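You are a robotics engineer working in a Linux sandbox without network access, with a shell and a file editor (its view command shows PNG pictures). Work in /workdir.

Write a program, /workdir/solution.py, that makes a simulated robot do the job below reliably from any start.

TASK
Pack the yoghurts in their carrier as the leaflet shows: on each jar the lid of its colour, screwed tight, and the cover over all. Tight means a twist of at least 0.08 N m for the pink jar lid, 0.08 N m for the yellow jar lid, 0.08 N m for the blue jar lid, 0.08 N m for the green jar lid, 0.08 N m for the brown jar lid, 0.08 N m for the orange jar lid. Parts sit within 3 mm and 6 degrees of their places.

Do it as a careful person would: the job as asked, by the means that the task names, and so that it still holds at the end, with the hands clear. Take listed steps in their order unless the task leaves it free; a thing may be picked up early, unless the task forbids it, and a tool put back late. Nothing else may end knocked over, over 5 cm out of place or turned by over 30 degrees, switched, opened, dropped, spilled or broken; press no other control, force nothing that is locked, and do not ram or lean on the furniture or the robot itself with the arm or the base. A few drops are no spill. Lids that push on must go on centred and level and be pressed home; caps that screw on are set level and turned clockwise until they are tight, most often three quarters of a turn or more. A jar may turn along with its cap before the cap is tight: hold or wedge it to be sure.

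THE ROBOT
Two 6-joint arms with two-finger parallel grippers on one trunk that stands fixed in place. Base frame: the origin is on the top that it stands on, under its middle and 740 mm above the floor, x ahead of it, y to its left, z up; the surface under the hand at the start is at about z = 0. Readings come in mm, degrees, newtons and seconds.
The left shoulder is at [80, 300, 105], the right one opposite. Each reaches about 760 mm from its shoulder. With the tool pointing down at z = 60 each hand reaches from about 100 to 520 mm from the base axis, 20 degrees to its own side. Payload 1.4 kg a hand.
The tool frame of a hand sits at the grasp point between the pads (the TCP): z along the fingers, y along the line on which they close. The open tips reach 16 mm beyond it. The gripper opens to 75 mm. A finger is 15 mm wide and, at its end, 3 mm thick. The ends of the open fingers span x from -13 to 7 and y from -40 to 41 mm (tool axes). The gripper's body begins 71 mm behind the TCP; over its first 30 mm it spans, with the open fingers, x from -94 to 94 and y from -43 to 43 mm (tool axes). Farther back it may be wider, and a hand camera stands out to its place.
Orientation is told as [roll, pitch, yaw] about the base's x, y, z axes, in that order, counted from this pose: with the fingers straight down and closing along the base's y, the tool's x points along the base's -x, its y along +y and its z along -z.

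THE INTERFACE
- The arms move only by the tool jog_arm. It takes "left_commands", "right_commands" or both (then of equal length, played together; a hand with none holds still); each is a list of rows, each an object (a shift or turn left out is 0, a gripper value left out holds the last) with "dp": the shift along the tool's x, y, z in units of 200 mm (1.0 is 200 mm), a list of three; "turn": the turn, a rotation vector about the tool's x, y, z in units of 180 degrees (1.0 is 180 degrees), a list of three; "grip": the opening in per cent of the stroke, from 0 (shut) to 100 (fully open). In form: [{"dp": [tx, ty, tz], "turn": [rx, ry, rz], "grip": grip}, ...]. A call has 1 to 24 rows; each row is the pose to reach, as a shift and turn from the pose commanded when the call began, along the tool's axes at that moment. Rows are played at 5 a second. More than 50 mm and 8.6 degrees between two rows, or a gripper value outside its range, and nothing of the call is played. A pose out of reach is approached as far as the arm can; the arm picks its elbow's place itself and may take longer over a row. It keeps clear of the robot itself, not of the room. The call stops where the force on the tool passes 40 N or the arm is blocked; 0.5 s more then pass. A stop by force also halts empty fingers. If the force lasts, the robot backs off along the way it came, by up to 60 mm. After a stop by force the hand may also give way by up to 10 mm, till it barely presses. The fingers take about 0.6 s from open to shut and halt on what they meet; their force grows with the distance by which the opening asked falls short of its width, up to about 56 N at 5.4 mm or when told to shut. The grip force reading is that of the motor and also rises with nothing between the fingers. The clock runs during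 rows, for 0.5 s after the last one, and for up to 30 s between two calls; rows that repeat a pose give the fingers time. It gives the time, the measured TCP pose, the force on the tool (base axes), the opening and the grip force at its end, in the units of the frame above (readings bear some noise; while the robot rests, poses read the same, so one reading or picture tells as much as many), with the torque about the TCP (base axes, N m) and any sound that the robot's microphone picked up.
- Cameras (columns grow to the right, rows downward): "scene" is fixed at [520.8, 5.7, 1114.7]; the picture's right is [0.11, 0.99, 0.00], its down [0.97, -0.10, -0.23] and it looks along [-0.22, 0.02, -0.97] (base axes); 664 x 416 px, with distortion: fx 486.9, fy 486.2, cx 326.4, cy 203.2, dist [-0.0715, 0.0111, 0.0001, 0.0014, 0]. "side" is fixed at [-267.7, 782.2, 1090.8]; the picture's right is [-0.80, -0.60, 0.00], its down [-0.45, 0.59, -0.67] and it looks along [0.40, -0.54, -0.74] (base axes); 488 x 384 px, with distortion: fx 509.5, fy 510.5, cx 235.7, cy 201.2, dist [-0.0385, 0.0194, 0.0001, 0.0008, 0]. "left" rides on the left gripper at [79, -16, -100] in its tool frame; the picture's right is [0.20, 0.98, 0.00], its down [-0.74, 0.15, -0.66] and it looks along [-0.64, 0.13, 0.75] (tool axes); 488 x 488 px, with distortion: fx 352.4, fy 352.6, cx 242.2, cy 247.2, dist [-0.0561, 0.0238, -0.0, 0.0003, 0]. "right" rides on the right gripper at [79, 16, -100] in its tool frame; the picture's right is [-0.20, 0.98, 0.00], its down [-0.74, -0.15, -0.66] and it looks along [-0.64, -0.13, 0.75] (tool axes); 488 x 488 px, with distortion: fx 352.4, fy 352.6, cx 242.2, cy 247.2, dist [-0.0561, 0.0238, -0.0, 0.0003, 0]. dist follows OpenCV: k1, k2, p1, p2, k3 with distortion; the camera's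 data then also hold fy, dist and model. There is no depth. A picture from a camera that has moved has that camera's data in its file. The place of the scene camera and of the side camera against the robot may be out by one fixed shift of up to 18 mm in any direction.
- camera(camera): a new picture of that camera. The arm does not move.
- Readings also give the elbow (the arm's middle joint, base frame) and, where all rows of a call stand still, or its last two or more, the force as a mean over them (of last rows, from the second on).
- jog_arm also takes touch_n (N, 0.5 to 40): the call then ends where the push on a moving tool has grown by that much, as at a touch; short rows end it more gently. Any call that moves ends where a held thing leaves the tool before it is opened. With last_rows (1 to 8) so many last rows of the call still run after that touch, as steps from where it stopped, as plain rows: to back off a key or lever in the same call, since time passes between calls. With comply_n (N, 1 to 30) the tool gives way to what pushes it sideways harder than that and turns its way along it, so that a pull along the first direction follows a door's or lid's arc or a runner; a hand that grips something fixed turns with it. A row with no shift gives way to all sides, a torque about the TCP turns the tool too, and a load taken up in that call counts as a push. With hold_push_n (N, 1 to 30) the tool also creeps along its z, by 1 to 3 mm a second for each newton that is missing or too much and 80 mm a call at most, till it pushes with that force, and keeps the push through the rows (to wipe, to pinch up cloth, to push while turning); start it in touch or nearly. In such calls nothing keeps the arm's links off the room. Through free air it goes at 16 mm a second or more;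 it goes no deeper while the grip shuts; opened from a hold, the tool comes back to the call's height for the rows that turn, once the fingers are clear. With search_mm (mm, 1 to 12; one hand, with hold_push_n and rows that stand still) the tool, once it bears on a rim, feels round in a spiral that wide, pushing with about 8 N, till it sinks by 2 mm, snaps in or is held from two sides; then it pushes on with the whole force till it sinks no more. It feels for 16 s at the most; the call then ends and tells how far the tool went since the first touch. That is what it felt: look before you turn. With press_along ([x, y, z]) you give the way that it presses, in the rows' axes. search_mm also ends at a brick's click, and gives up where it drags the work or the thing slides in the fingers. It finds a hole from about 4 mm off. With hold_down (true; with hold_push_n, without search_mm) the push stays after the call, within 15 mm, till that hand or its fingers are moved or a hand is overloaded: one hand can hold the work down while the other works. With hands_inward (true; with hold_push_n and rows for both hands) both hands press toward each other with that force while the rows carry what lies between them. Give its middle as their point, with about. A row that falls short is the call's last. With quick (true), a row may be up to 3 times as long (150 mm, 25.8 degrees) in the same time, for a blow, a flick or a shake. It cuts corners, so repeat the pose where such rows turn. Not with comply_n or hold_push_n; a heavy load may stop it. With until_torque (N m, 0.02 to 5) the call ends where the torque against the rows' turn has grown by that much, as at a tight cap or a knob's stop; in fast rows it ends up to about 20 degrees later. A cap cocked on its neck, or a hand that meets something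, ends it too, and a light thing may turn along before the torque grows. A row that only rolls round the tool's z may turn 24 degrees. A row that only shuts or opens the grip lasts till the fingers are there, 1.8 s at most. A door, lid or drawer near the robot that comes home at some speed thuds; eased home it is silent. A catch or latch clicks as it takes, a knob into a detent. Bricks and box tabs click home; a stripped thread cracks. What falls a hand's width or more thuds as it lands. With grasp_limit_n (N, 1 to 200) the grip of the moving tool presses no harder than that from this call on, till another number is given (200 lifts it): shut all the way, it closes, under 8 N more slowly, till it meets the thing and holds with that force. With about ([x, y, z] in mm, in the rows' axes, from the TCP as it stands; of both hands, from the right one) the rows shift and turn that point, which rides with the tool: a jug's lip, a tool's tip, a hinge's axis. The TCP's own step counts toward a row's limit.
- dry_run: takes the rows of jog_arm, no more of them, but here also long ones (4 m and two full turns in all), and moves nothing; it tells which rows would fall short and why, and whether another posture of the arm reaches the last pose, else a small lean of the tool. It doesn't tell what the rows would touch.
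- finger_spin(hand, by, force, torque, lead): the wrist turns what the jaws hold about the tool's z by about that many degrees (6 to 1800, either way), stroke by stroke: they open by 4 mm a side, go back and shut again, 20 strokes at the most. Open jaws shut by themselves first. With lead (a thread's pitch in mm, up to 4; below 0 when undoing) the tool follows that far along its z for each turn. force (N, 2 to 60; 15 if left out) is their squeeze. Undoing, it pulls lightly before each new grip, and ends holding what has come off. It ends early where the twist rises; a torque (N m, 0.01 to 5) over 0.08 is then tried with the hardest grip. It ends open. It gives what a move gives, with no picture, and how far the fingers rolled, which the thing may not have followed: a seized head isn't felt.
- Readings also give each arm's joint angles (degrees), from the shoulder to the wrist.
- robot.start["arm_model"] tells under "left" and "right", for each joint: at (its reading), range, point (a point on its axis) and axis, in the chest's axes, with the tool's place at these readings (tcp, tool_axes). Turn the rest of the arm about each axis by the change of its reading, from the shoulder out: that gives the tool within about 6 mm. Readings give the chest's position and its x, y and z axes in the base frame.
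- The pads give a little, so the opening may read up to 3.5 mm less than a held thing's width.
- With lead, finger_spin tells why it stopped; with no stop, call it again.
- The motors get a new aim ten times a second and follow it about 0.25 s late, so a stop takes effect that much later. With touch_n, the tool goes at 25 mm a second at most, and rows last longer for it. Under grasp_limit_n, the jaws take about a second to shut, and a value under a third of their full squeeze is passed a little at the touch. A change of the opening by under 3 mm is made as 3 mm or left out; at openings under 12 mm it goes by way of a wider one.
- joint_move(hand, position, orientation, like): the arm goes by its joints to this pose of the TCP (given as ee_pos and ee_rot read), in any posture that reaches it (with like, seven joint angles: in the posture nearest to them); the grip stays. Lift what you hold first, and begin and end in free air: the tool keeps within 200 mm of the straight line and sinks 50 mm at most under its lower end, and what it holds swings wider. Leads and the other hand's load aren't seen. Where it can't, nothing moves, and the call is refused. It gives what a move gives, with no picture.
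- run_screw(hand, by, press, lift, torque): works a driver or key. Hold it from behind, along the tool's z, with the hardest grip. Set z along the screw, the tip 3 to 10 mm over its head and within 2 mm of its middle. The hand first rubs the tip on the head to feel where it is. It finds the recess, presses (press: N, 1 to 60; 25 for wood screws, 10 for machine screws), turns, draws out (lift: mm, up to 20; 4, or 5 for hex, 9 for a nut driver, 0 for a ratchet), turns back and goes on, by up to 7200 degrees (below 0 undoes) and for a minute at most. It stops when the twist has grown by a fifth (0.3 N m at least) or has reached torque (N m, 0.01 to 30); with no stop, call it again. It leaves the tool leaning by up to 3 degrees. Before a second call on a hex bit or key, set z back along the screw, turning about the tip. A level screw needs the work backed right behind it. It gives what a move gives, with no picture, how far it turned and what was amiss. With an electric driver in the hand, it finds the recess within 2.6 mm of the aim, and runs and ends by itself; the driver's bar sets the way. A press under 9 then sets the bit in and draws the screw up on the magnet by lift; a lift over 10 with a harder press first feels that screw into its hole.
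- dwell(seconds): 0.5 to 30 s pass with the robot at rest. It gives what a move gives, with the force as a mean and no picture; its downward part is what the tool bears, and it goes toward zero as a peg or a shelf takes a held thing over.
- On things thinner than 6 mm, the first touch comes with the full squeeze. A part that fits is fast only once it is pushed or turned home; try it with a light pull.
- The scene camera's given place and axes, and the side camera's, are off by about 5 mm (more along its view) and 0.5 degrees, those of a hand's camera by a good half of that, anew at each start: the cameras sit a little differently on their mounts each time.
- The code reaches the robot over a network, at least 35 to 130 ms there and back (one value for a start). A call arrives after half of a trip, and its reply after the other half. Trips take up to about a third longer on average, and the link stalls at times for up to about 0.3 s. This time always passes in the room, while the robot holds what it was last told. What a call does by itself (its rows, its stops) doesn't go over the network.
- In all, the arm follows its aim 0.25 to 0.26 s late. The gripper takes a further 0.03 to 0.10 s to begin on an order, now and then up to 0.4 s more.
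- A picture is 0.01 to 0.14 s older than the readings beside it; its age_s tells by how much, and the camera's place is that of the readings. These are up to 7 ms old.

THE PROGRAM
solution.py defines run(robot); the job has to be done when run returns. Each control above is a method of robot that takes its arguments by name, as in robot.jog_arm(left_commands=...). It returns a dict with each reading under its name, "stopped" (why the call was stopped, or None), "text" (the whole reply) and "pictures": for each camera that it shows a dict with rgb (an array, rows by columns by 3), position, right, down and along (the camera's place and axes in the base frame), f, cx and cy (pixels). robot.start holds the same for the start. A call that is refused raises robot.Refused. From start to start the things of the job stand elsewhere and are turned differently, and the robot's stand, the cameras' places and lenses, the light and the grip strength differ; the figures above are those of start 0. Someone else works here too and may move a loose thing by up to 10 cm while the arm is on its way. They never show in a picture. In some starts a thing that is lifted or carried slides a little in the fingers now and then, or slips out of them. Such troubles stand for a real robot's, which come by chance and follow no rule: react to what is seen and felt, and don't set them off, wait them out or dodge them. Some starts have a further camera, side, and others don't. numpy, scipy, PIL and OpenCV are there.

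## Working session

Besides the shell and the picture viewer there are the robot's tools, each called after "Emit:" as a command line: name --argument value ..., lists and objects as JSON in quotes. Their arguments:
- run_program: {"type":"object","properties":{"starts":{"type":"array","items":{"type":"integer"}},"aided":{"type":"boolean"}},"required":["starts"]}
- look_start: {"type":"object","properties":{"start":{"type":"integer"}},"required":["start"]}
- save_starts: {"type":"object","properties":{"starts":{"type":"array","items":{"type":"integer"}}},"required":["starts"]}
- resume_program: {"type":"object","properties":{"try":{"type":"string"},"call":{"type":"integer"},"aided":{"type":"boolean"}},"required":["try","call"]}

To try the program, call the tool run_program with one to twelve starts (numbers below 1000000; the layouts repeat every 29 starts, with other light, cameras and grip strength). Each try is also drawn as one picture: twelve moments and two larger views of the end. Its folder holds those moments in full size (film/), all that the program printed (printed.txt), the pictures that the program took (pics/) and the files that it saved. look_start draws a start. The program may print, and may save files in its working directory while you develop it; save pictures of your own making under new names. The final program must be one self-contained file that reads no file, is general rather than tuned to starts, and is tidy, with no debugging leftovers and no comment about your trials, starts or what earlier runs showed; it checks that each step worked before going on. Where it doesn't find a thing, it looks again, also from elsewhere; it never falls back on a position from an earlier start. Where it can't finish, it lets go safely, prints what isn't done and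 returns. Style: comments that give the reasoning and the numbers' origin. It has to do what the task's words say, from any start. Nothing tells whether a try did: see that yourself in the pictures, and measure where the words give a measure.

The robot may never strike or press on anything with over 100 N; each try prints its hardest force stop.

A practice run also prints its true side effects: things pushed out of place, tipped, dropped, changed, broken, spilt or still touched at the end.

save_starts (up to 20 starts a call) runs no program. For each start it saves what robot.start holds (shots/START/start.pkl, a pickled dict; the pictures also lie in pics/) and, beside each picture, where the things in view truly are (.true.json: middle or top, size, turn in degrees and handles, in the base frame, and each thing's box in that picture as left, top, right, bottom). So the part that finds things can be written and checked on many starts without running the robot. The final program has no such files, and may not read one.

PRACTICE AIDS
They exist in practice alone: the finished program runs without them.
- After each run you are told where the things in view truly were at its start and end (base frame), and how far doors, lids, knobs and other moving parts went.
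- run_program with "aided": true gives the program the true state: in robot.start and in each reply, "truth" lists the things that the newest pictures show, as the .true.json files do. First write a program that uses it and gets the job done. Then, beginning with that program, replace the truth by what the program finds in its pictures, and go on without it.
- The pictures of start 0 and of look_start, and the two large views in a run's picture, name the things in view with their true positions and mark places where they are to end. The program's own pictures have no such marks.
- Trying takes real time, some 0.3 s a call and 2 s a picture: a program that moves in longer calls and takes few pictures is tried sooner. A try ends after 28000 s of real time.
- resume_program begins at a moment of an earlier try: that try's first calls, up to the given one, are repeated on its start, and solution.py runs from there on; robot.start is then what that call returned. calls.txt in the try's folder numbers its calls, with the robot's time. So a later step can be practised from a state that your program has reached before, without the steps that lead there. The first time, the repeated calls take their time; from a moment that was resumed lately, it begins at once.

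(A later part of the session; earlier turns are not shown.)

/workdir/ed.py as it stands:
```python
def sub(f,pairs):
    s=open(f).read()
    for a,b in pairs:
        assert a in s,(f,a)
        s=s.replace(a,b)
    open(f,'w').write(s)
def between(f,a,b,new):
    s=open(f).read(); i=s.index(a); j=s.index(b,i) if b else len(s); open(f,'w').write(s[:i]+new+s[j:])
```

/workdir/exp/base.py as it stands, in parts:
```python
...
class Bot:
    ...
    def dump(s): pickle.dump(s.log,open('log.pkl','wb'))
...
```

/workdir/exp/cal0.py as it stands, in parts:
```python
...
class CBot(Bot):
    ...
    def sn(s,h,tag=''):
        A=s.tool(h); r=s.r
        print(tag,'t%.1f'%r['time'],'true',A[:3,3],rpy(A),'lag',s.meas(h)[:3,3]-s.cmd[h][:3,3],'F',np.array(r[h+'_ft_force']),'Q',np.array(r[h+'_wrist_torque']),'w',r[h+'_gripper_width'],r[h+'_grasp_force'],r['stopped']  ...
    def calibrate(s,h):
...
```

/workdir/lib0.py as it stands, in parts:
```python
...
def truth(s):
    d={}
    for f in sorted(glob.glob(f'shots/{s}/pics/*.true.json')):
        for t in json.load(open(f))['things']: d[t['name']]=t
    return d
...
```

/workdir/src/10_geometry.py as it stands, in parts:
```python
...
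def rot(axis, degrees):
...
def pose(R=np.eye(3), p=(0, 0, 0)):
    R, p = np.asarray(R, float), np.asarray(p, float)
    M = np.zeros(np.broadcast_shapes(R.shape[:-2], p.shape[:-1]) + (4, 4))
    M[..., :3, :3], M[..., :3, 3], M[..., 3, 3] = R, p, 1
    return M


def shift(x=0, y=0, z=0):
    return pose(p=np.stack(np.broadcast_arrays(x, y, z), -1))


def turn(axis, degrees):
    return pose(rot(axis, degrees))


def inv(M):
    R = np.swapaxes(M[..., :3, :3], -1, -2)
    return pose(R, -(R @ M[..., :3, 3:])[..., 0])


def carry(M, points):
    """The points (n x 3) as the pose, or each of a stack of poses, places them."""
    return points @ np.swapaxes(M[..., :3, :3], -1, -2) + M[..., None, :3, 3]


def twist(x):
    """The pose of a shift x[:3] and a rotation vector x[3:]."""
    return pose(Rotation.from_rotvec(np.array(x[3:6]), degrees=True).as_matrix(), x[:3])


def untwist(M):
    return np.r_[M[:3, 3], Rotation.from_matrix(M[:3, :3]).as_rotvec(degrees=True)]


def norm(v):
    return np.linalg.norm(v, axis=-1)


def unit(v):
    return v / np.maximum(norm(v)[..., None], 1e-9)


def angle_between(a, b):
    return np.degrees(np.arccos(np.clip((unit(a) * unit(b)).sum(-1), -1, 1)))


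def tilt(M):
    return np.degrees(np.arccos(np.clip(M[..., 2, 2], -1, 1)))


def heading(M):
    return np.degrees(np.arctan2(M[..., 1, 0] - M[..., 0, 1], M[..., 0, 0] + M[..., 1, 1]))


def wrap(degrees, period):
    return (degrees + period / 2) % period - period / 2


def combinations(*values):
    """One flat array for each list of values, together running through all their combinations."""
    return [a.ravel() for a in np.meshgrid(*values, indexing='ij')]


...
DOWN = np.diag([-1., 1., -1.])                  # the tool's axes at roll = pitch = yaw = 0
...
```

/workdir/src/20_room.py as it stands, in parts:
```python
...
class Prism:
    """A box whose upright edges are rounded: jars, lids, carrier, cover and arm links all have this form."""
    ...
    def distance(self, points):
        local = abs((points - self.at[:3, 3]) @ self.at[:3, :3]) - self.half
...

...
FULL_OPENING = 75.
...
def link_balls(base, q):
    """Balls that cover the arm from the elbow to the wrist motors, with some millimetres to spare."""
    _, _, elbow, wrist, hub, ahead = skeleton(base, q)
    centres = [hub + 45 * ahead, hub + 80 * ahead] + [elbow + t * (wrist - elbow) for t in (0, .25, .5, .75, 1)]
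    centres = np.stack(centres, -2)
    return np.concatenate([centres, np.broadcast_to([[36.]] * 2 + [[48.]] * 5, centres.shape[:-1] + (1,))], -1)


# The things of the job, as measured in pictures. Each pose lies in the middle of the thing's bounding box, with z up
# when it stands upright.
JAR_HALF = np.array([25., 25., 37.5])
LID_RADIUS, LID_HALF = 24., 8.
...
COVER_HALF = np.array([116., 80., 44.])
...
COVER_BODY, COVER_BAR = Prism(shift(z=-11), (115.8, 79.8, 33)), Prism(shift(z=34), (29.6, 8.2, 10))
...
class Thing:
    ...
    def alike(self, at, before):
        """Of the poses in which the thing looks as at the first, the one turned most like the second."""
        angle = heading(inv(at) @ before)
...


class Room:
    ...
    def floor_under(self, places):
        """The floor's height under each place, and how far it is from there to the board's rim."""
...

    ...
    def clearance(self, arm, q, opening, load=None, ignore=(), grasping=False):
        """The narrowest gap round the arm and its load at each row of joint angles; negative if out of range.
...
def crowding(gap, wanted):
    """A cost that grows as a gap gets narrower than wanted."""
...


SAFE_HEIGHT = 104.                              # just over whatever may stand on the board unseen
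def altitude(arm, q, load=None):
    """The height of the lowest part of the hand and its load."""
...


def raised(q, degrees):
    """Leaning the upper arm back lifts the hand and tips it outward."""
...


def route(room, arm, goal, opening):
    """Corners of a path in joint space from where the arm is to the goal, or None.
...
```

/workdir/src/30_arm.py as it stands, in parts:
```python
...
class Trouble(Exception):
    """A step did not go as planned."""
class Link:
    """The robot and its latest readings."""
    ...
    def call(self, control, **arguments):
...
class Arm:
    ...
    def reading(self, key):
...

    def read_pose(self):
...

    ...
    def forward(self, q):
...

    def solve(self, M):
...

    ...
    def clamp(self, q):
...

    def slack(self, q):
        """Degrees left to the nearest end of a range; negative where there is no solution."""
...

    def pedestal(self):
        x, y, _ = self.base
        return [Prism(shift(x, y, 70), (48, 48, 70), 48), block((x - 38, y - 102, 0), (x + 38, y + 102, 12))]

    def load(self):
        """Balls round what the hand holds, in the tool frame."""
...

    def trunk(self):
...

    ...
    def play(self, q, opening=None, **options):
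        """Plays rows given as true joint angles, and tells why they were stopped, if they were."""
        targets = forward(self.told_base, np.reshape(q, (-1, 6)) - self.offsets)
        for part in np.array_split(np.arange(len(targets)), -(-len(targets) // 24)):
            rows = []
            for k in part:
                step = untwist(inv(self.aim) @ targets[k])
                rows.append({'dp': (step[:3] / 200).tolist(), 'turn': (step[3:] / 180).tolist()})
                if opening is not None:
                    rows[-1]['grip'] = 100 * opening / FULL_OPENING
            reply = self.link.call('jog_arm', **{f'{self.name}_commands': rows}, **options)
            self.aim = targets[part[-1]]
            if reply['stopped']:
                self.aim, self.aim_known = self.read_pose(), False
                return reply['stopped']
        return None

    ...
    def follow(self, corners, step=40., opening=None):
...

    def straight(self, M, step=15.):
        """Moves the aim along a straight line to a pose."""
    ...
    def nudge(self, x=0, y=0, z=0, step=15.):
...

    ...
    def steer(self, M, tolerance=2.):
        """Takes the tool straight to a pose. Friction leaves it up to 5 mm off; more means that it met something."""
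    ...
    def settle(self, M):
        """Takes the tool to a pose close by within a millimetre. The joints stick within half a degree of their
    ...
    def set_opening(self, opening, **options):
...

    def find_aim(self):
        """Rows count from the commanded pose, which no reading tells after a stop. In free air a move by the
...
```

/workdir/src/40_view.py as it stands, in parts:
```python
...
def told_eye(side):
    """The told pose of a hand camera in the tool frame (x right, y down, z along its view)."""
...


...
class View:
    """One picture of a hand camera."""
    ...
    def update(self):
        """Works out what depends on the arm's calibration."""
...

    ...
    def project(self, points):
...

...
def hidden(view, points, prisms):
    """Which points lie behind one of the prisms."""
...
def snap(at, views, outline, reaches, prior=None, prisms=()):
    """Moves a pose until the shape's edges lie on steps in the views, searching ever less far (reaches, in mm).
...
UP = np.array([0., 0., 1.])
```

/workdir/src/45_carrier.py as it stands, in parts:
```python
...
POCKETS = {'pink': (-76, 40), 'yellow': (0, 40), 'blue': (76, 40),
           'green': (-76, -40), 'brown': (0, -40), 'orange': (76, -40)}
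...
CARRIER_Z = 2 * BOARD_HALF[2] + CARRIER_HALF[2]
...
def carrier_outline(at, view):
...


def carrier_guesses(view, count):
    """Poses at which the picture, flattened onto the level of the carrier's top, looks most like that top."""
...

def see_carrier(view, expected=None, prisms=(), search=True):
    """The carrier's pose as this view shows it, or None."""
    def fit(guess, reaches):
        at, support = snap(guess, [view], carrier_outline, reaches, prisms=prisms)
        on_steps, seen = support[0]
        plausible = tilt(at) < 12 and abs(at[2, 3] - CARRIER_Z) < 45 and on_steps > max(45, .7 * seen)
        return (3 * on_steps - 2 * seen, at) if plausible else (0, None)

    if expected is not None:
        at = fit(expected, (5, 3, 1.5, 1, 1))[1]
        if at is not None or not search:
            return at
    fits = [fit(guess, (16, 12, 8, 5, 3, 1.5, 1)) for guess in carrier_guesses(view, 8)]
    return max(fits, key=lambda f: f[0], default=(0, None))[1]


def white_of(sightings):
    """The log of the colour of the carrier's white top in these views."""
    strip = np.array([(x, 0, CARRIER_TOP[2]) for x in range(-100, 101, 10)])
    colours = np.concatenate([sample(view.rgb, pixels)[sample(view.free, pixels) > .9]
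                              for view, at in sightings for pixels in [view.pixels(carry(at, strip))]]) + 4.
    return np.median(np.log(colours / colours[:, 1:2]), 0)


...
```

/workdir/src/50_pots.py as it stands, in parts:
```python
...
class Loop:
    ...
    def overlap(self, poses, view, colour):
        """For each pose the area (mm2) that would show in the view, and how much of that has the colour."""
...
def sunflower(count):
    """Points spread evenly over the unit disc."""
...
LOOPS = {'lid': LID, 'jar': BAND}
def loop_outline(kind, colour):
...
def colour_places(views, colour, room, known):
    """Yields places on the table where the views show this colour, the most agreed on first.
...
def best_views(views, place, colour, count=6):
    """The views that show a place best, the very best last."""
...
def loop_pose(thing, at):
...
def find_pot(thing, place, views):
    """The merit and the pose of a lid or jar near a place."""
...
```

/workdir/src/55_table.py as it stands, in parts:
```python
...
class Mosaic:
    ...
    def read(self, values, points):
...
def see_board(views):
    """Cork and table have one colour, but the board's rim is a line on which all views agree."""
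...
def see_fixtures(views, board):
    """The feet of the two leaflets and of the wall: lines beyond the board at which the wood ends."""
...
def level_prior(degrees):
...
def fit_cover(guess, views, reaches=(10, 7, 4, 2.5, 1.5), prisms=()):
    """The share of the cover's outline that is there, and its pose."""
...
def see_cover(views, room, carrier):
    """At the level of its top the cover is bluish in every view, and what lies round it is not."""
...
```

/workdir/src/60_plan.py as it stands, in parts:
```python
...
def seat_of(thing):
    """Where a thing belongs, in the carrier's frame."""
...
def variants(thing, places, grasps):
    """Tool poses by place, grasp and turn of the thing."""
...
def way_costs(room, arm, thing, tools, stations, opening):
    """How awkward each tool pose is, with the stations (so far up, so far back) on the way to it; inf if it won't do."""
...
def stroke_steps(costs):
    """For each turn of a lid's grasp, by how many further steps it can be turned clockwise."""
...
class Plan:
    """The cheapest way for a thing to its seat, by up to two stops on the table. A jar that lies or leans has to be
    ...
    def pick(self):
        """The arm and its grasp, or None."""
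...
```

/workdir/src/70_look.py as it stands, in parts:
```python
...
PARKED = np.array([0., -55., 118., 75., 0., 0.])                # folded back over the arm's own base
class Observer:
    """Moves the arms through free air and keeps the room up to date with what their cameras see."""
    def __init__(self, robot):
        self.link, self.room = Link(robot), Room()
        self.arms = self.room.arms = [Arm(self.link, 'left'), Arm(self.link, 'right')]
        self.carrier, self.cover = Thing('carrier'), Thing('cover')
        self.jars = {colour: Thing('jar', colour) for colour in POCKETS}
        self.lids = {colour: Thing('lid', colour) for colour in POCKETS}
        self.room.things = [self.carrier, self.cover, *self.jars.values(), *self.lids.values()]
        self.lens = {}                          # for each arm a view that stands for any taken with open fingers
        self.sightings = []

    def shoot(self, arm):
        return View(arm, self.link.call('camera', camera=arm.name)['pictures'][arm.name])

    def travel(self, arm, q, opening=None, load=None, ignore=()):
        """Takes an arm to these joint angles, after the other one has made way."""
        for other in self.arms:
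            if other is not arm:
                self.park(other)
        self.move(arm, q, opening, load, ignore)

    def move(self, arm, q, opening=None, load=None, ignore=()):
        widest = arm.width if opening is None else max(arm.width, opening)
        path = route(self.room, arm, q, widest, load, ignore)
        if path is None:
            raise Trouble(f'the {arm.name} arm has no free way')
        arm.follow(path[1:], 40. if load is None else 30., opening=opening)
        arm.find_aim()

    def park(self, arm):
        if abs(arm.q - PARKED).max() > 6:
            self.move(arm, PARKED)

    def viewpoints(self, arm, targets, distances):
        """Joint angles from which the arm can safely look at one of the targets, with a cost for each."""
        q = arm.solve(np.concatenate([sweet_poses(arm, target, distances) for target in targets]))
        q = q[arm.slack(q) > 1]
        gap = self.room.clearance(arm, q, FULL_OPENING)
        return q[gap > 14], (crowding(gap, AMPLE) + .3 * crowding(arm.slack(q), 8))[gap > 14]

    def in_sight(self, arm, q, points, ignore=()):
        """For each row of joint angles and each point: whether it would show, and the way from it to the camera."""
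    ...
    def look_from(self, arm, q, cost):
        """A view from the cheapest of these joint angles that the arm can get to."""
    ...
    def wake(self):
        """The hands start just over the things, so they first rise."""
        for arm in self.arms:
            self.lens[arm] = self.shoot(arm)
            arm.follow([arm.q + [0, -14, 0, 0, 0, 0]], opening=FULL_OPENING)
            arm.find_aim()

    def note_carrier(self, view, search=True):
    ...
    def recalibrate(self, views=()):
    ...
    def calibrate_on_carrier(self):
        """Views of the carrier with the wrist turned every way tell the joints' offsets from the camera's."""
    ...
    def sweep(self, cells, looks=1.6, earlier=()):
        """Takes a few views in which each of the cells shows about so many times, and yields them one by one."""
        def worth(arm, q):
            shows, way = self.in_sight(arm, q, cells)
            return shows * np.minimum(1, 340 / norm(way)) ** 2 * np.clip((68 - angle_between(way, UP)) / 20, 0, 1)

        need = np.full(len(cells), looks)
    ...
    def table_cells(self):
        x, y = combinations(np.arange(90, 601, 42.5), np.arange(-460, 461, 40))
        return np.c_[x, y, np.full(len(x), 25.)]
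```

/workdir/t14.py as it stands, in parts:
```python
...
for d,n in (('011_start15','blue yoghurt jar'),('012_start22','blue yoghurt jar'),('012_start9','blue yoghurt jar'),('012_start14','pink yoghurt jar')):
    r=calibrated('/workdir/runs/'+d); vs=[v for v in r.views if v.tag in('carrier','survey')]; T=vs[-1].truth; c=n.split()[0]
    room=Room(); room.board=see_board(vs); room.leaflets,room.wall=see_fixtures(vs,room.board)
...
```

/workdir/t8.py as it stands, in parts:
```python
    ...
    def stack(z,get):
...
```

```bash
cd /workdir && python3 - <<'E'
from ed import *
sub('src/30_arm.py',[("Prism(shift(x, y, 70), (48, 48, 70), 48)","Prism(shift(x, y, 82), (48, 48, 82), 48)"),
("""            if reply['stopped']:
                self.aim, self.aim_known = self.read_pose(), False
                return reply['stopped']
""","""            stopped = reply['stopped'] or ('a row fell short' if 'out of reach' in reply['text'] else None)
            if stopped:
                self.aim, self.aim_known = self.read_pose(), False
                return stopped
""")])
between('src/20_room.py',"    centres = np.stack(centres, -2)","\n\n# The things","""    centres, radii = np.stack(centres, -2), np.c_[[36., 36, 68, 54, 48, 48, 48]]
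    return np.concatenate([centres, np.broadcast_to(radii, centres.shape[:-1] + (1,))], -1)
""")
f='src/45_carrier.py'
between(f,'def see_carrier','def white_of','''def see_carrier(view, expected=None, prisms=(), search=True, outline=carrier_outline):
    """The carrier's pose as this view shows it, or None."""
    def lying_flat(poses):
        return np.c_[np.degrees(poses[:, :2, 2]) / 3, (poses[:, 2, 3] - CARRIER_Z) / 8] * view.arm.mount.any()

    def fit(guess, reaches):
        at, support = snap(guess, [view], outline, reaches, lying_flat, prisms)
        on_steps, seen = support[0]
        plausible = tilt(at) < 12 and abs(at[2, 3] - CARRIER_Z) < 45 and on_steps > max(40, .65 * seen)
        return (3 * on_steps - 2 * seen, at) if plausible else (-np.inf, None)

    if expected is not None:
        at = fit(expected, (5, 3, 1.5, 1, 1))[1]
        if at is not None or not search:
            return at
    guesses = carrier_guesses(view, 8)
    if expected is not None:
        guesses += [expected @ shift(x, y) for x, y in zip(*combinations((-18, 0, 18), (-18, 0, 18)))]
        guesses = [at @ turn(2, 180 * np.round(heading(inv(at) @ expected) / 180)) for at in guesses]
    fits = [fit(guess, (16, 12, 8, 5, 3, 1.5, 1)) for guess in guesses]
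    return max(fits, key=lambda f: f[0], default=(0, None))[1]


''')
open('src/50_pots.py','a').write('''

def outline_of(thing):
    """The outline of a lid, a jar or the cover, in the thing's own frame."""
    if thing.kind == 'cover':
        return cover_outline
    return lambda at, view: moved_edges(loop_outline(thing.kind, thing.colour), at, loop_pose(thing, pose()), view)


def moved_edges(outline, at, within, view):
    """The edges of a shape that sits within another one."""
    parts = outline(at @ within, view)
    for edges in parts:
        edges.points = carry(within, edges.points)
        edges.along, edges.inward = edges.along @ within[:3, :3].T, edges.inward @ within[:3, :3].T
    return parts


def refit(thing, at, views, prior=None, prisms=(), reaches=(6, 4, 3, 2, 1, 1)):
    """Refines a pose that is nearly right. Also gives the share of the outline that the last view bears out."""
    at, support = snap(at, views, outline_of(thing), reaches, prior, prisms)
    return at, support[-1, 0] / (support[-1, 1] + 6)
''')
f='src/70_look.py'
between(f,'    def shoot(self','    def park(self','''    def shoot(self, arm):
        picture = self.link.call('camera', camera=arm.name)['pictures'][arm.name]
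        blockers = [prism for other in self.arms for prism in (other.trunk() if other is arm else other.prisms())]
        view = View(arm, picture, blockers)
        self.notice(view)
        return view

    def travel(self, arm, q, opening=None):
        """Takes an arm to these joint angles, after the other one has made way."""
        for other in self.arms:
            if other is not arm:
                self.park(other)
        self.move(arm, q, opening)

    def move(self, arm, q, opening=None):
        if np.isnan(q).any():
            raise Trouble(f'a pose is out of the {arm.name} arm\\'s reach')
        path = route(self.room, arm, arm.clamp(q), max(arm.width, opening or 0))
        if path is None:
            raise Trouble(f'the {arm.name} arm has no free way')
        arm.follow(path[1:], 30. if arm.held else 40., opening)
        arm.find_aim()

''')
sub(f,[("""        if abs(arm.q - PARKED).max() > 6:
            self.move(arm, PARKED)""","""        if abs(arm.q - PARKED).max() > 6 and arm.held is not self.cover:
            self.move(arm, PARKED)"""),
("""        q = q[arm.slack(q) > 1]
""","""        q = q[arm.slack(q) > 1]
        q = q[altitude(arm, q) > SAFE_HEIGHT]
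"""),
("""            return shows * np.minimum(1, 340 / norm(way)) ** 2 * np.clip((68 - angle_between(way, UP)) / 20, 0, 1)
""","""            slant = np.interp(angle_between(way, UP), (10, 28, 48, 68), (.4, 1, 1, 0))      # bands show from the side
            return shows * np.minimum(1, 340 / norm(way)) ** 2 * slant
"""),
("""        for arm in self.arms:
            own = cells""","""        for arm in self.free_arms():
            own = cells"""),
("        self.sightings = []\n","        self.sightings = []\n\n    def free_arms(self):\n        return [arm for arm in self.arms if not arm.held]\n"),
("np.arange(-460, 461, 40))","np.arange(-420, 461, 40))"),
])
E
cat > src/75_track.py <<'E'


# ---------------------------------------------------------------- knowing where the things are

class Tracker(Observer):
    """Finds the things, and checks in every picture that they are still where they were."""

    def in_the_way(self, arm, *but):
        """Prisms round the things that may hide something, a little lean so that they spare their own edges."""
        prisms = [prism for thing in self.room.things if thing.at is not None and thing not in but
                  for prism in thing.prisms(less=2.5)]
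        return prisms + (arm.held.prisms(arm.tool @ arm.grip) if arm.held and arm.held not in but else [])

    def survey(self):
        self.wake()
        views = self.calibrate_on_carrier()
        for view in self.sweep(self.table_cells(), earlier=list(views)):
            views.append(view)
            self.note_carrier(view, search=False)
        self.recalibrate(views)
        self.sightings.clear()
        self.room.board = see_board(views)
        self.room.leaflets, self.room.wall = see_fixtures(views, self.room.board)
        self.find([thing for thing in self.room.things if thing.at is None], views)

    def resting(self, thing, at):
        """A prior for a thing that seems to stand flat, or None. Only on the board's rim is a slight tilt real."""
        floor, to_rim = (value[0] for value in self.room.floor_under(at[None, :3, 3]))
        height = floor + {'jar': JAR_HALF[2], 'lid': LID_HALF, 'cover': COVER_HALF[2]}[thing.kind]
        if tilt(at) > (14 if to_rim > 36 else 8) or at[2, 3] > height + 14:
            return None
        spread = 2.5 if to_rim > 6 else 12
        return lambda poses: np.c_[np.degrees(poses[:, :2, 2]), (poses[:, 2, 3] - height) / spread]

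    def track(self, thing, views):
        """Updates a loose thing's pose, if the last of these views shows it about where it was."""
        prisms = self.in_the_way(views[-1].arm, thing)
        at, share = refit(thing, thing.at, views, self.resting(thing, thing.at), prisms)
        if share > .45:
            thing.at, thing.doubted = thing.alike(at, thing.at), False
        return share > .45

    def track_carrier(self, view, search=False):
        """Updates the carrier's pose. What is packed hides its edges, but has edges of its own."""
        packed = [thing for thing in self.room.things if thing.seat is not None]

        def outline(at, view):
            parts = [edges for thing in packed for edges in moved_edges(outline_of(thing), at, thing.seat, view)]
            for edges in parts:
                edges.weight *= .5
            return carrier_outline(at, view) + parts

        at = see_carrier(view, self.carrier.at, self.in_the_way(view.arm, self.carrier), search, outline)
        if at is not None:
            self.carrier.at, self.carrier.doubted = at, False
            for thing in packed:
                thing.at = at @ thing.seat
        return at is not None

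    def track_held(self, view):
        """Updates the pose of the held thing in the hand, where it may have slid. The pads keep it between them."""
        arm, into_tool = view.arm, inv(view.tool)
        across = np.round(arm.grip[1, :3]) if arm.held.kind != 'lid' else unit(arm.grip[1, :3] * (1, 1, 0))

        def between_pads(poses):
            now = into_tool @ poses
            return np.c_[now[:, 1, 3] / 1.5, np.degrees(now[:, 1, :3] - across) / 1.5,
                         (now[:, :3, 3] - arm.grip[:3, 3]) / 4, np.degrees(now[:, :3, 2] - arm.grip[:3, 2]) / 4]

        for reaches in (3, 2, 1.5, 1, 1), (12, 9, 6, 4, 3, 2, 1, 1):
            at, share = refit(arm.held, view.tool @ arm.grip, [view], between_pads, reaches=reaches)
            if share > .5:
                arm.grip = arm.held.alike(into_tool @ at, arm.grip)
                return True
        return False

    def notice(self, view):
        """Doubts the things that should show plainly in this view and don't. Each is doubted a few times only."""
        for thing in self.room.things if self.room.board is not None else ():
            if thing.at is None or thing.seat is not None or thing.doubted or thing.doubts > 2:
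                continue
            if norm(thing.at[:3, 3] - view.at[:3, 3]) > 400:
                continue
            prisms = self.in_the_way(view.arm, thing)
            if thing.kind in LOOPS:
                at, loop = loop_pose(thing, thing.at), LOOPS[thing.kind]
                shown, coloured = loop.overlap(at, view, thing.colour)
                gone = shown > 450 and coloured < .2 * shown and not hidden(view, carry(at, loop.ring[::4]), prisms).any()
            else:
                outline = cover_outline if thing is self.cover else carrier_outline
                on_steps, seen = snap(thing.at, [view], outline, (5, 3, 1.5), level_prior(2), prisms)[1][0]
                gone = seen > (50 if thing is self.cover else 120) and on_steps < .4 * seen
            if gone:
                thing.doubted, thing.doubts = True, thing.doubts + 1

    def look_closely(self, place, thing, unlike=(), arm=None):
        """A view of a thing at a place, from a side unlike the given camera positions, by this arm if it can."""
        large = thing.kind not in LOOPS
        points = place + np.r_[np.zeros((1, 3)), sunflower(12) * (110 if large else 42)]
        axis = UP if thing.at is None else thing.at[:3, 2]
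        options = []
        for candidate in self.free_arms():
            q, cost = self.viewpoints(candidate, [place], (260, 310, 360) if large else (180, 215, 250, 300, 360))
            if len(q):
                shows, way = self.in_sight(candidate, q, points, [thing])
                cost += 10 * (1 - shows.mean(1)) + (norm(way[:, 0]) / (260 if large else 170)) ** 2
                cost += 4 * crowding(np.sin(np.radians(angle_between(way[:, 0], axis))), .7)
                cost += sum(3 * crowding(angle_between(way[:, 0], camera - place), 45) for camera in unlike)
                options.append((candidate, q, cost + (norm(q - candidate.q) / 200) ** 2 + 2 * (candidate is not arm)))
        for option in sorted(options, key=lambda option: option[2].min()):
            view = self.look_from(*option)
            if view:
                return [view]
        return []

    def look_twice(self, place, thing, arm=None):
        views = self.look_closely(place, thing, arm=arm)
        return views + self.look_closely(place, thing, [view.at[:3, 3] for view in views], arm)

    def accept(self, thing, worth, at, views):
        if worth > .35:
            thing.at = at
            self.track(thing, views if thing is self.cover else best_views(views, at[:3, 3], thing.colour))
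            thing.doubted = worth < .5
        return worth > .35

    def identify(self, things, views):
        """Finds these things in the views. Places that have a missing colour but no clear shape get a closer look."""
        if self.cover in things:
            self.accept(self.cover, *see_cover(views, self.room, self.carrier.at), views[-1:])
        unclear = []
        for colour in POCKETS:
            pair = self.lids[colour], self.jars[colour]

            def missing():
                return [thing for thing in pair if thing in things and thing.at is None]

            def known():
                return [thing for thing in pair if thing.at is not None]

            for place in colour_places(views, colour, self.room, known) if missing() else ():
                worth, at, thing = max(((*find_pot(thing, place, views), thing) for thing in missing()),
                                       key=lambda fit: fit[0])
                if not self.accept(thing, worth, at, views):
                    unclear.append((place, pair))
                if not missing():
                    break
        for place, pair in unclear:
            missing = [thing for thing in pair if thing in things and thing.at is None]
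            close = self.look_twice(place, missing[0]) if missing else []
            known = [thing for thing in pair if thing.at is not None]
            for place in colour_places(close, pair[0].colour, self.room, lambda: known):
                worth, at, thing = max(((*find_pot(thing, place, close), thing) for thing in missing),
                                       key=lambda fit: fit[0])
                if self.accept(thing, worth, at, close):
                    break

    def find(self, things, views=(), near=None):
        """Looks for things: in the given views, near a place, and then all over the table, twice."""
        for thing in things:
            thing.at, thing.doubted = None, False
        cells = self.table_cells()
        areas = [cells, cells] if near is None else [cells[norm((cells - near)[:, :2]) < 150], cells, cells]
        views = list(views)
        while True:
            if views:
                self.identify([thing for thing in things if thing.at is None], views)
            if not areas or all(thing.at is not None for thing in things):
                return
            views = list(self.sweep(areas.pop(0), 2.))

    def find_carrier_again(self):
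        tried = []
        for way in 0, 0, 100, 100, 100:
            place = self.carrier.at[:3, 3] + way * rot(2, 120 * len(tried))[:, 0]
            for view in self.look_closely(place, self.carrier, tried):
                if self.track_carrier(view, search=True):
                    return
                tried.append(view.at[:3, 3])
        raise Trouble('the carrier was not found again')

    def locate(self, thing, arm=None, unlike=()):
        """Makes sure of a loose thing's pose by looking at it anew, and gives the views that show it."""
        for _ in range(2):
            if thing.at is None:
                self.find([thing])
            if thing.at is None:
                break
            before = thing.at
            views = self.look_closely(before[:3, 3], thing, unlike, arm)
            sure = views and not thing.doubted and (thing.kind != 'jar' or tilt(before) < 30)
            if sure and self.track(thing, views) and norm(untwist(inv(before) @ thing.at)) < 9:
                return views
            views += self.look_closely(before[:3, 3], thing, [view.at[:3, 3] for view in views], arm)
            if views:
                fit = fit_cover(before, views) if thing is self.cover else find_pot(thing, before[:3, 3], views)
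                if self.accept(thing, *fit, views):
                    thing.doubted = False
                    return views
            self.find([thing], views, before[:3, 3])
        raise Trouble(f'the {thing.name} was not found')

    def review(self):
        """Looks after the things that are in doubt."""
        for thing in self.room.things:
            if thing.doubted and thing is self.carrier:
                self.find_carrier_again()
            elif thing.doubted and thing.at is not None:
                self.locate(thing)
E
cat > src/80_pack.py <<'E'


# ---------------------------------------------------------------- doing the job

class Packer(Tracker):
    """Brings each thing to its seat, looking before every step and checking after it."""

    def seat(self, thing):
        return self.carrier.at @ seat_of(thing)

    def height(self, arm):
        """How high over its seat the held thing is."""
        return (inv(self.seat(arm.held)) @ arm.tool @ arm.grip)[2, 3]

    def check_surroundings(self, place):
        for thing in self.room.things:
            if thing.doubted and thing.at is not None and min(p.distance(place) for p in thing.prisms()) < 170:
                raise Trouble(f'the {thing.name} is not where it was')

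    def shut_on(self, arm, thing, grasp):
        """Takes the hand from the standoff to its grasp and shuts it there."""
        tool = thing.at @ grasp
        if np.isinf(way_costs(self.room, arm, thing, tool[None], BACKING_OUT[:2], GRASPS[thing.kind].opening)[0]):
            raise Trouble(f'the way to the {thing.name} is not free')
        arm.steer(tool)
        grip = inv(arm.tool) @ thing.at
        arm.set_opening(0, grasp_limit_n=GRASPS[thing.kind].force)
        grip[1, 3] = 0                          # shutting has centred it
        arm.held, arm.grip, thing.at = thing, grip, None
        self.check_hold(arm)

    def holds(self, arm):
        """The pads give, so that a held thing reads up to 3.5 mm narrower than it is."""
        widths = {'jar': 2 * JAR_HALF, 'lid': [2 * LID_RADIUS] * 3, 'cover': 2 * COVER_BAR.half}[arm.held.kind]
        return -4.5 < arm.width - widths[np.argmax(abs(arm.grip[1, :3]))] < 2.5

    def check_hold(self, arm):
        if not self.holds(arm):
            raise Trouble(f'the {arm.held.name} is not held as it should be')

    def take(self, arm, thing, grasp, views):
        self.travel(arm, arm.solve(thing.at @ grasp @ shift(z=-STANDOFF)), GRASPS[thing.kind].opening)
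        for leeway in 10, 5:
            before, views = thing.at, views + [self.shoot(arm)]
            if not self.track(thing, views) or norm((thing.at - before)[:3, 3]) > leeway:
                thing.doubted = True
            self.check_surroundings(before[:3, 3])
            arm.steer(thing.at @ grasp @ shift(z=-30), 4)
        self.shut_on(arm, thing, grasp)
        arm.nudge(z=12, step=6)
        arm.straight(arm.forward(arm.q_aim) @ shift(z=12 - STANDOFF))
        self.check_hold(arm)
        self.track_held(self.shoot(arm))

    def let_go(self, arm, opening):
        """Eases the strain in the soft arm first, or the hand would jump as it opens."""
        thing = arm.held
        at = arm.tool @ arm.grip
        arm.straight(arm.tool)
        arm.set_opening(opening)
        arm.held, thing.at = None, at
        arm.straight(arm.tool @ shift(z=-STANDOFF))

    def set_down(self, arm, at):
        thing, tool = arm.held, at @ inv(arm.grip)
        self.travel(arm, arm.solve(shift(z=8) @ tool @ shift(z=10 - STANDOFF)))
        self.check_hold(arm)
        self.track_held(self.shoot(arm))
        self.check_surroundings(at[:3, 3])
        arm.steer(shift(z=10) @ at @ inv(arm.grip))
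        arm.nudge(z=-20 if thing.kind == 'jar' else -16, step=5)        # a jar's weight has to leave the arm too
        self.let_go(arm, GRASPS[thing.kind].opening)

    def look_at_work(self, arm):
        """One picture shows both the held thing and the carrier, so that the arm's errors cancel."""
        self.check_hold(arm)
        view = self.shoot(arm)
        self.track_held(view)
        if not self.track_carrier(view):
            self.carrier.doubted = True
            raise Trouble('the carrier is not where it was')

    def line_up(self, arm, at):
        """Brings the held thing to just over its seat, turned like the given pose."""
        thing = arm.held
        turned = inv(self.seat(thing)) @ at

        def hover():
            return self.seat(thing) @ shift(z=HOVER[thing.kind]) @ turned @ inv(arm.grip)

        lookouts = raised(arm.solve(hover()), np.arange(2, 24, 2))
        good = (altitude(arm, lookouts, arm.load()) > SAFE_HEIGHT + 4) & (arm.slack(lookouts) > 0)
        self.travel(arm, lookouts[np.argmax(good)])
        self.look_at_work(arm)
        self.move(arm, arm.solve(hover()))
        for _ in range(4):
            self.look_at_work(arm)
            off = untwist(inv(hover() @ arm.grip) @ arm.tool @ arm.grip)
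            if norm(off[:2]) < .8 and norm(off[3:]) < 1.5:
                return
            arm.settle(hover())

    def lower_jar(self, arm):
        jar = arm.held
        arm.nudge(z=-self.height(arm) + 14, step=3)
        if self.height(arm) > 24:
            raise Trouble(f'the {jar.name} stands on the rim of its pocket')
        arm.nudge(z=-self.height(arm) - 6, step=5)
        if self.height(arm) > 5:
            raise Trouble(f'the {jar.name} sticks in its pocket')
        self.let_go(arm, 62)
        view = self.shoot(arm)
        self.track_carrier(view)
        jar.at = jar.alike(self.seat(jar), jar.at)
        at, share = refit(jar, jar.at, [view], level_prior(2), self.in_the_way(arm, jar))
        if share > .45 and norm((at - jar.at)[:3, 3]) > 6:
            jar.at = at
            raise Trouble(f'the {jar.name} is not down in its pocket')
        jar.seat = seat_of(jar)

    def turn_lid(self, arm):
        """One clockwise stroke, pushing lightly. Gives how far the lid was turned and whether it came to a stop."""
        lid, seat = arm.held, self.seat(arm.held)
        before, start = arm.tool, inv(seat) @ arm.forward(arm.q_aim)
        start[:2, 3] -= (start @ arm.grip)[:2, 3]
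        angles = np.arange(1, 25) * 7.5
        q = arm.solve(seat @ turn(2, -angles) @ shift(z=-angles / 90) @ start)          # the thread's pitch is 4 mm
        free = self.room.clearance(arm, arm.solve(shift(z=4) @ arm.forward(q)), GRASPS['lid'].opening,
                                   ignore=[self.jars[lid.colour]]) > 1.5
        free &= (arm.slack(q) > 0) & (arm.slack(arm.solve(arm.forward(q) @ shift(z=-STANDOFF))) > 0)
        q = q[np.cumprod(free) > 0]
        if not len(q):
            raise Trouble(f'there is no room to turn the {lid.name}')
        stopped = arm.play(q, until_torque=TIGHTENING)
        return -heading(arm.tool @ inv(before)) % 360, stopped

    def regrip_lid(self, lid):
        """Takes the lid on its jar in the way that allows the longest stroke."""
        options, grasps = [], GRASPS['lid']
        for arm in self.arms:
            costs = way_costs(self.room, arm, lid, variants(lid, lid.at[None], grasps.poses)[0], BACKING_OUT,
                              grasps.opening)
            costs += grasps.costs[:, None] + 4 * crowding(stroke_steps(costs), 12) + (abs(arm.q - PARKED).max() < 6)
            grasp, turned = np.unravel_index(np.argmin(costs), costs.shape)
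            options.append((costs.min(), arm, variants(lid, pose()[None], grasps.poses)[0, grasp, turned]))
        cost, arm, grasp = min(options, key=lambda option: option[0])
        self.travel(arm, arm.solve(lid.at @ grasp @ shift(z=-STANDOFF)), grasps.opening)
        view = self.shoot(arm)
        if not self.track_carrier(view):
            self.carrier.doubted = True
            raise Trouble('the carrier is not where it was')
        seat = self.seat(lid)
        at, share = refit(lid, seat @ shift(z=2), [view], lambda poses: (inv(seat) @ poses)[:, :2, 3] / 1.,
                          self.in_the_way(arm, lid, self.jars[lid.colour]))
        print('   lid on jar', untwist(inv(seat) @ lid.alike(at, seat)), share)
        if share < .45:
            lid.doubted = True
            raise Trouble(f'the {lid.name} is not on its jar')
        lid.at = seat @ shift(z=np.clip((inv(seat) @ at)[2, 3], 0, 10)) @ turn(2, heading(inv(seat) @ lid.at))
        self.shut_on(arm, lid, grasp)
        return arm

    def screw_lid(self, arm):
        lid = arm.held
        arm.nudge(z=-self.height(arm), step=3)
        stops = 0
        for _ in range(12):
            print('   height', self.height(arm))
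            angle, stopped = self.turn_lid(arm)
            print('   turned', angle, stopped, self.height(arm), arm.reading('wrist_torque'), arm.reading('ft_force'))
            self.let_go(arm, GRASPS['lid'].opening)
            lid.at = lid.alike(self.seat(lid), lid.at)
            stops = stops + 1 if stopped else 0
            if stops > 1:
                lid.seat = seat_of(lid)
                return
            arm = self.regrip_lid(lid)
            arm.nudge(z=-4, step=4)
        raise Trouble(f'the {lid.name} does not get tight')

    def fetch(self, thing, setbacks):
        if thing.at is None or thing.doubted:
            self.locate(thing)
        plan = Plan(self.room, thing, self.seat(thing), setbacks)
        arm, grasp = plan.pick() or (None, None)
        camera = [] if arm is None else [(thing.at @ grasp @ shift(z=-STANDOFF) @ told_eye(arm.side))[:3, 3]]
        views = self.locate(thing, arm, camera)
        choice = plan.pick()
        if choice is None:
            raise Trouble(f'there is no way to take the {thing.name}')
        self.take(choice[0], thing, choice[1], views)
        return plan

    def holder(self, thing):
        return next((arm for arm in self.arms if arm.held is thing), None)

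    def deliver(self, arm, plan, may_pack):
        thing, choice = arm.held, plan.place(arm, may_pack)
        if choice is None:
            raise Trouble(f'there is no place for the {thing.name}')
        packs, at = choice
        if not packs:
            return self.set_down(arm, at)
        self.line_up(arm, at)
        {'jar': self.lower_jar, 'lid': self.screw_lid}[thing.kind](arm)

    def back_off(self):
        """After trouble each hand rises. One that has lost its hold opens, and its thing is looked for."""
        for arm in self.arms:
            if arm.held and not self.holds(arm):
                thing, arm.held = arm.held, None
                thing.at, thing.doubted = arm.tool @ arm.grip, True
                arm.set_opening(min(max(arm.width + 12, 62), FULL_OPENING))
            if altitude(arm, arm.q, arm.load()) < SAFE_HEIGHT:
                start = arm.tool
                ways = [shift(z=up) @ start @ shift(z=-back) for up, back in
                        ([(40, 0), (25, 20), (0, 40)] if arm.held else [(0, 45), (20, 25), (30, 0)])]
                for way in ways:
                    if arm.slack(arm.solve(way)) > 0:
                        arm.straight(way)
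                        break

    def pack(self, thing):
        setbacks = misses = 0
        for _ in range(16):
            try:
                self.review()
                if not self.holder(thing):
                    plan, misses = self.fetch(thing, setbacks), 0
                else:
                    plan, misses = Plan(self.room, thing, self.seat(thing), setbacks), misses + 1
                self.deliver(self.holder(thing), plan, misses < 3)
            except Trouble as trouble:
                print(trouble)
                setbacks += 1
                self.back_off()
            if thing.seat is not None:
                return True
        return False


TIGHTENING = .15


def run(robot):
    packer = Packer(robot)
    packer.survey()
    for thing in (*packer.jars.values(), *packer.lids.values()):
        packer.pack(thing)
    for arm in packer.arms:
        packer.park(arm)
E
cat > dev/rec.py <<'E'


# ---- practice hooks
import builtins, pickle, time, traceback, os, functools, resource
np.set_printoptions(precision=1, suppress=True, linewidth=220)
_REC, _T0, _P = [], time.time(), [None]
def print(*a):
    open('log.txt', 'a').write(f'[{len(_REC)}] ' + ' '.join(f'{x:.2f}' if isinstance(x, float) else str(x) for x in a) + '\n')
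def _state():
    p = _P[0]
    return dict(arms={a.name: dict(offsets=a.offsets, mount=a.mount, base=a.base, white=a.white, aim=a.aim, aim_known=a.aim_known, first_q=a.first_q, grip=a.grip, held=a.held and a.held.name) for a in p.arms},
                things={t.name: (t.at, t.seat, t.doubted, t.doubts) for t in p.room.things}, room=(p.room.board, p.room.wall, p.room.leaflets))
_call = Link.call
def _rec_call(self, control, **kw):
    t0 = time.time(); st = _state()
    try: reply = _call(self, control, **kw)
    except Trouble as e:
        _REC.append(dict(control=control, kw=kw, refused=str(e), state=st)); raise
    d = {k: v for k, v in reply.items() if k not in ('pictures', 'arm_model')}
    pics = {c: dict(p, rgb=cv2.imencode('.png', p['rgb'])[1]) for c, p in (reply.get('pictures') or {}).items()}
    _REC.append(dict(control=control, kw=kw, reply=d, pics=pics, real=time.time() - t0, tag=getattr(self, 'tag', ''), state=st))
    for t in reply.get('truth') or []: self.truth[t['name']] = t
    for l in reply.get('text', '').split('\n'):
        if any(w in l for w in ('leant', 'out of reach', 'sound', 'heard', 'thud', 'crack')): print('!!', l[:200])
    if reply.get('stopped') and 'until_torque' not in kw: print('!! stopped', reply['stopped'])
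    return reply
Link.call = _rec_call
_init = Observer.__init__
def _rec_init(self, robot):
    _init(self, robot); _P[0] = self; self.link.truth = {t['name']: t for t in robot.start.get('truth') or []}
    _REC.append(dict(control='start', kw={}, reply={k: v for k, v in robot.start.items() if k not in ('pictures', 'arm_model')},
                     pics={c: dict(p, rgb=cv2.imencode('.png', p['rgb'])[1]) for c, p in (robot.start.get('pictures') or {}).items()}))
Observer.__init__ = _rec_init
def _dump(): pickle.dump(_REC, open('rec.pkl', 'wb'))
def _tn(t): return {'jar': f'{t.colour} yoghurt jar', 'lid': f'{t.colour} jar lid', 'cover': 'carrier cover', 'carrier': 'yoghurt carrier'}[t.kind]
def _err(t, at=None):
    at = t.at if at is None else at
    T = _P[0].link.truth.get(_tn(t))
    if at is None: return f'{t.name}: unknown'
    s = f'{t.name} {at[:3, 3].round()} tilt {tilt(at):.0f}'
    return s + (f" err {(at[:3, 3] - T['centre']).round()} truetilt {T['tilt']}" if T else '')
def _rel(t):
    T, C = (_P[0].link.truth.get(_tn(x)) for x in (t, _P[0].carrier))
    if not T or not C: return ''
    y = C['yaw'] + 180 * round((heading(_P[0].carrier.at) - C['yaw']) / 180)
    return f"true off seat {(np.array(T['centre']) - C['centre']) @ rot(2, y) - seat_of(t)[:3, 3]} yaw {wrap(T['yaw'] - C['yaw'], 90)} tilt {T['tilt']}"
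def _trace(cls, name, before=None, after=None):
    f = getattr(cls, name, None)
    if f is None: return
    @functools.wraps(f)
    def g(self, *a, **k):
        link = _P[0].link; old = getattr(link, 'tag', ''); link.tag = old + '/' + name
        if before: print(name, before(self, *a, **k))
        try: r = f(self, *a, **k)
        finally: link.tag = old
        if after:
            s = after(self, r, *a, **k)
            if s: print(name, '->', s)
        return r
    setattr(cls, name, g)
def _pitch(t, grasp): return f'pitch {np.degrees(np.arctan2(grasp[2, 0], -grasp[2, 2])):.0f} h {grasp[2, 3]:.0f}'
_trace(Packer, 'survey', after=lambda s, r: '\n   ' + '\n   '.join(_err(t) + (' doubted' if t.doubted else '') for t in s.room.things))
_trace(Packer, 'pack', lambda s, t: f'==== {t.name} real {time.time() - _T0:.0f} cpu {time.process_time():.0f} mem {resource.getrusage(0).ru_maxrss // 1000}', lambda s, r, t: (_dump(), f'{r} {_rel(t)}')[1])
_trace(Packer, 'find', lambda s, things, *a, **k: [t.name for t in things][:3])
_trace(Packer, 'locate', after=lambda s, r, t, *a, **k: f'{len(r)} views ' + _err(t))
_trace(Packer, 'take', lambda s, arm, t, g, v: f'{arm.name} {_pitch(t, g)}', lambda s, r, arm, t, g, v: f'w {arm.width} {_pitch(t, inv(arm.grip))} grip {arm.grip[:3, 3]} ' + _err(t, arm.tool @ arm.grip))
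_trace(Packer, 'set_down', lambda s, arm, at: f'{at[:3, 3]} tilt {tilt(at):.0f}')
_trace(Packer, 'look_at_work', after=lambda s, r, arm: f'off seat {(inv(s.seat(arm.held)) @ arm.tool @ arm.grip)[:3, 3]} tilt {tilt(inv(s.seat(arm.held)) @ arm.tool @ arm.grip):.1f} grip {arm.grip[:3, 3]} {_pitch(0, inv(arm.grip))} | {_rel(arm.held)}')
for _n in ('line_up', 'lower_jar', 'screw_lid', 'regrip_lid', 'calibrate_on_carrier', 'review', 'back_off', 'fetch', 'lower_cover'): _trace(Packer, _n)
_run = run
def run(robot):
    try: _run(robot)
    except BaseException: print(traceback.format_exc())
    print(f'END real {time.time() - _T0:.0f} cpu {time.process_time():.0f}'); _dump()
E
cat > dl.py <<'E'
"""offline loader"""
import glob,pickle,sys,time,os
for _f in sorted(glob.glob('/workdir/src/*.py')): exec(compile(open(_f).read(),_f,'exec'))
from mont import mont
np.set_printoptions(precision=2,suppress=True,linewidth=220)
class FakeRobot:
    Refused=Exception
    def __init__(s,start): s.start=start
class Run:
    def __init__(s,d):
        s.dir=d if '/' in d else glob.glob('/workdir/runs/'+d)[0]; s.rec=pickle.load(open(s.dir+'/rec.pkl','rb'))
    def at(s,k):
        """packer as it stood when call k was made (readings after it); .view if it was a picture"""
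        p=Packer(FakeRobot(s.rec[0]['reply'])); p.truth={}
        for e in s.rec[:k+1]:
            if 'reply' in e:
                p.link.readings.update(e['reply'])
                for t in e['reply'].get('truth') or []: p.truth[t['name']]=t
        st=s.rec[k]['state']; p.by={t.name:t for t in p.room.things}
        for a in p.arms:
            a.__dict__.update(st['arms'][a.name]); a.held=a.held and p.by[a.held]
        for n,v in st['things'].items(): t=p.by[n]; t.at,t.seat,t.doubted,t.doubts=v
        p.room.board,p.room.wall,p.room.leaflets=st['room']
        p.view=s.view(k,p); return p
    def view(s,k,p):
        for c,q in s.rec[k].get('pics',{}).items():
            for a in p.arms:
                if a.name==c:
                    w=[e['reply'][c+'_gripper_width'] for e in s.rec[:k+1] if c+'_gripper_width' in e.get('reply',{})][-1]
                    v=View(a,dict(q,rgb=cv2.imdecode(q['rgb'],1)),[x for o in p.arms for x in (o.trunk() if o is a else o.prisms())]); v.opening=w; v.k=k; return v
    def shots(s,tag=''): return [k for k,e in enumerate(s.rec) if e['control']=='camera' and tag in e.get('tag','')]
def bgr(v): return np.ascontiguousarray(v.rgb[...,::-1])
def dots(im,uv,c=(0,0,255),s=1,r=1):
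    for p in np.reshape(uv,(-1,2)):
        if np.isfinite(p).all() and abs(p).max()<5000: cv2.circle(im,tuple(int(x) for x in np.round(((p+.5)*s-.5)*16)),int(16*r),c,-1,cv2.LINE_AA,4)
    return im
def big(im,s): return cv2.resize(im,None,fx=s,fy=s,interpolation=cv2.INTER_CUBIC)
def draw(p,v,s=1,held=True):
    im=big(bgr(v),s)
    for t in p.room.things:
        at=t.at
        for a in p.arms:
            if a.held is t and held: at=a.tool@a.grip
        if at is None: continue
        for e in (carrier_outline if t.kind=='carrier' else outline_of(t))(at,v):
            if len(e.points): dots(im,v.project(carry(at,e.points)),(0,0,255) if t.kind!='carrier' else (255,0,0),s,.8)
    cv2.putText(im,str(v.k),(3,18),0,.6,(0,255,255),2); return im
E
cp /dev/null dev/collect.py; rm dev/collect.py; ./build.sh dev/rec.py
```

```text
2234 solution.py
```

```bash
cd /workdir && cat > mock.py <<'E'
"""kinematic mock: vision replaced by belief; checks planner and control flow"""
from dl import *
import json,traceback
class Mock:
    class Refused(Exception): pass
    def __init__(s,start):
        s.start=start; s.r={k:v for k,v in start.items() if k!='pictures'}; s.n=0; s.rows=0; s.pics=0
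        s.cmd={h:pose(Rotation.from_euler('xyz',s.r[h+'_ee_rot'],degrees=True).as_matrix()@DOWN,s.r[h+'_ee_pos']) for h in('left','right')}; s.turned=0
    def out(s,stop=None):
        s.n+=1
        for h,M in s.cmd.items(): s.r[h+'_ee_pos']=M[:3,3].copy(); s.r[h+'_ee_rot']=Rotation.from_matrix(M[:3,:3]@DOWN).as_euler('xyz',degrees=True)
        return dict(s.r,stopped=stop,text='')
    def jog_arm(s,left_commands=None,right_commands=None,**k):
        h='left' if left_commands else 'right'; rows=left_commands or right_commands; assert 1<=len(rows)<=24; M0=s.cmd[h]; last=np.eye(4); s.rows+=len(rows)
        for r in rows:
            D=twist(np.r_[200*np.array(r.get('dp',[0,0,0])),180*np.array(r.get('turn',[0,0,0]))]); d=untwist(inv(last)@D); last=D
            if norm(d[:3])>50 or norm(d[3:])>8.6: raise s.Refused(f'row too long {d}')
            s.cmd[h]=M0@D
            if 'grip' in r: s.r[h+'_gripper_width']=r['grip']*.75 or s.width
            if 'until_torque' in k:
                s.turned+=7.5
                if s.turned>450: return s.out('torque')
        return s.out()
    def joint_move(s,**k): return s.out()
    def camera(s,camera): s.pics+=1; return dict(pictures={camera:s.start['pictures'][camera]})
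def shut(self,arm,thing,grasp):
    self.link.robot.width={'jar':49.9,'lid':47.6,'cover':(16 if abs(grasp[1,1])>.7 else 59)}[thing.kind]; return _shut(self,arm,thing,grasp)
_shut=Packer.shut_on; Packer.shut_on=shut
for n in('track','track_carrier','track_held'): setattr(Packer,n,lambda *a,**k:True)
Packer.notice=lambda *a:None
import dl; dl.refit=lambda t,at,*a,**k:(at,1.); dl.find_pot=lambda t,p,v:(1,t.at); dl.best_views=lambda v,*a:v; dl.fit_cover=lambda at,*a,**k:(1,at); dl.print=lambda *a:(a[0].startswith('   ') if isinstance(a[0],str) else 0) or print('     !',*a)
def layout(n):
    start=pickle.load(open(f'shots/{n}/start.pkl','rb')); T={}
    for f in glob.glob(f'shots/{n}/pics/*.true.json'):
        j=json.load(open(f)); T.update({t['name']:t for t in (j if isinstance(j,list) else j['things'])})
    p=Packer(Mock(start)); room=p.room; P=lambda t:pose(rot(2,t['yaw']),t['centre'])
    room.board=pose(rot(2,wrap(T['jar board']['yaw'],90)),T['jar board']['centre']); room.wall=shift(y=room.board[1,3]-462)
    room.leaflets=[shift(T[k]['centre'][0]-96,T[k]['centre'][1]) for k in('carton leaflet','yoghurt leaflet')]
    known=pickle.load(open('poses.pkl','rb')).get(n%29,{}) if os.path.exists('poses.pkl') else {}
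    for t in room.things:
        x=T.get({'jar':f'{t.colour} yoghurt jar','lid':f'{t.colour} jar lid','cover':'carrier cover','carrier':'yoghurt carrier'}[t.kind])
        if t.name in known: t.at=known[t.name]
        elif x:
            t.at=P(x)
            if x['tilt']>4:
                c=np.array(x['centre'])-room.board[:3,3]; az=(0 if c[0]>0 else 180) if abs(c[0])-170>abs(c[1])-400 else 90*np.sign(c[1])
                t.at=pose(rot(2,az)@rot(1,x['tilt']),x['centre'])
    y=heading(p.carrier.at); p.carrier.at=p.carrier.at@turn(2,wrap(y+70,180)-70-y)
    return p
def say(name,f):
    g=getattr(Packer,name)
    def h(self,*a,**k): LOG.append(f(self,*a)); return g(self,*a,**k)
    setattr(Packer,name,h)
LOG=[]
say('take',lambda s,arm,t,g,v:f'{arm.name[0]}{np.degrees(np.arctan2(g[2,0],-g[2,2])):.0f}')
say('set_down',lambda s,arm,at:f'>({at[0,3]:.0f},{at[1,3]:.0f},t{tilt(at):.0f})')
say('turn_lid',lambda s,arm:'*')
if __name__=='__main__':
  for n in map(int,sys.argv[1:]):
    p=layout(n); t0=time.time(); p.wake(); out=[]
    for t in (*p.jars.values(),*p.lids.values(),*([p.cover] if hasattr(p,'lower_cover') else [])):
        if t.at is None: out.append(t.name+' ?'); continue
        p.link.robot.turned=0; LOG.clear(); at=t.at; ok=p.pack(t); out.append((t.colour or 'C')[:2]+':'+''.join(LOG)+('' if ok else f' FAIL {at[:3,3].round()} {tilt(at):.0f}'))
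    r=p.link.robot; print(n,' '.join(out),f'| {r.n} calls {r.rows} rows {r.pics} pics {time.time()-t0:.0f}s',flush=True)
E
python3 mock.py 0 2>&1 | tail -30
```

```text
Traceback (most recent call last):
  File "/workdir/mock.py", line 60, in <module>
    p=layout(n); t0=time.time(); p.wake(); out=[]
  File "/workdir/mock.py", line 38, in layout
    room.leaflets=[shift(T[k]['centre'][0]-96,T[k]['centre'][1]) for k in('carton leaflet','yoghurt leaflet')]
                         ~^^^
KeyError: 'carton leaflet'
```

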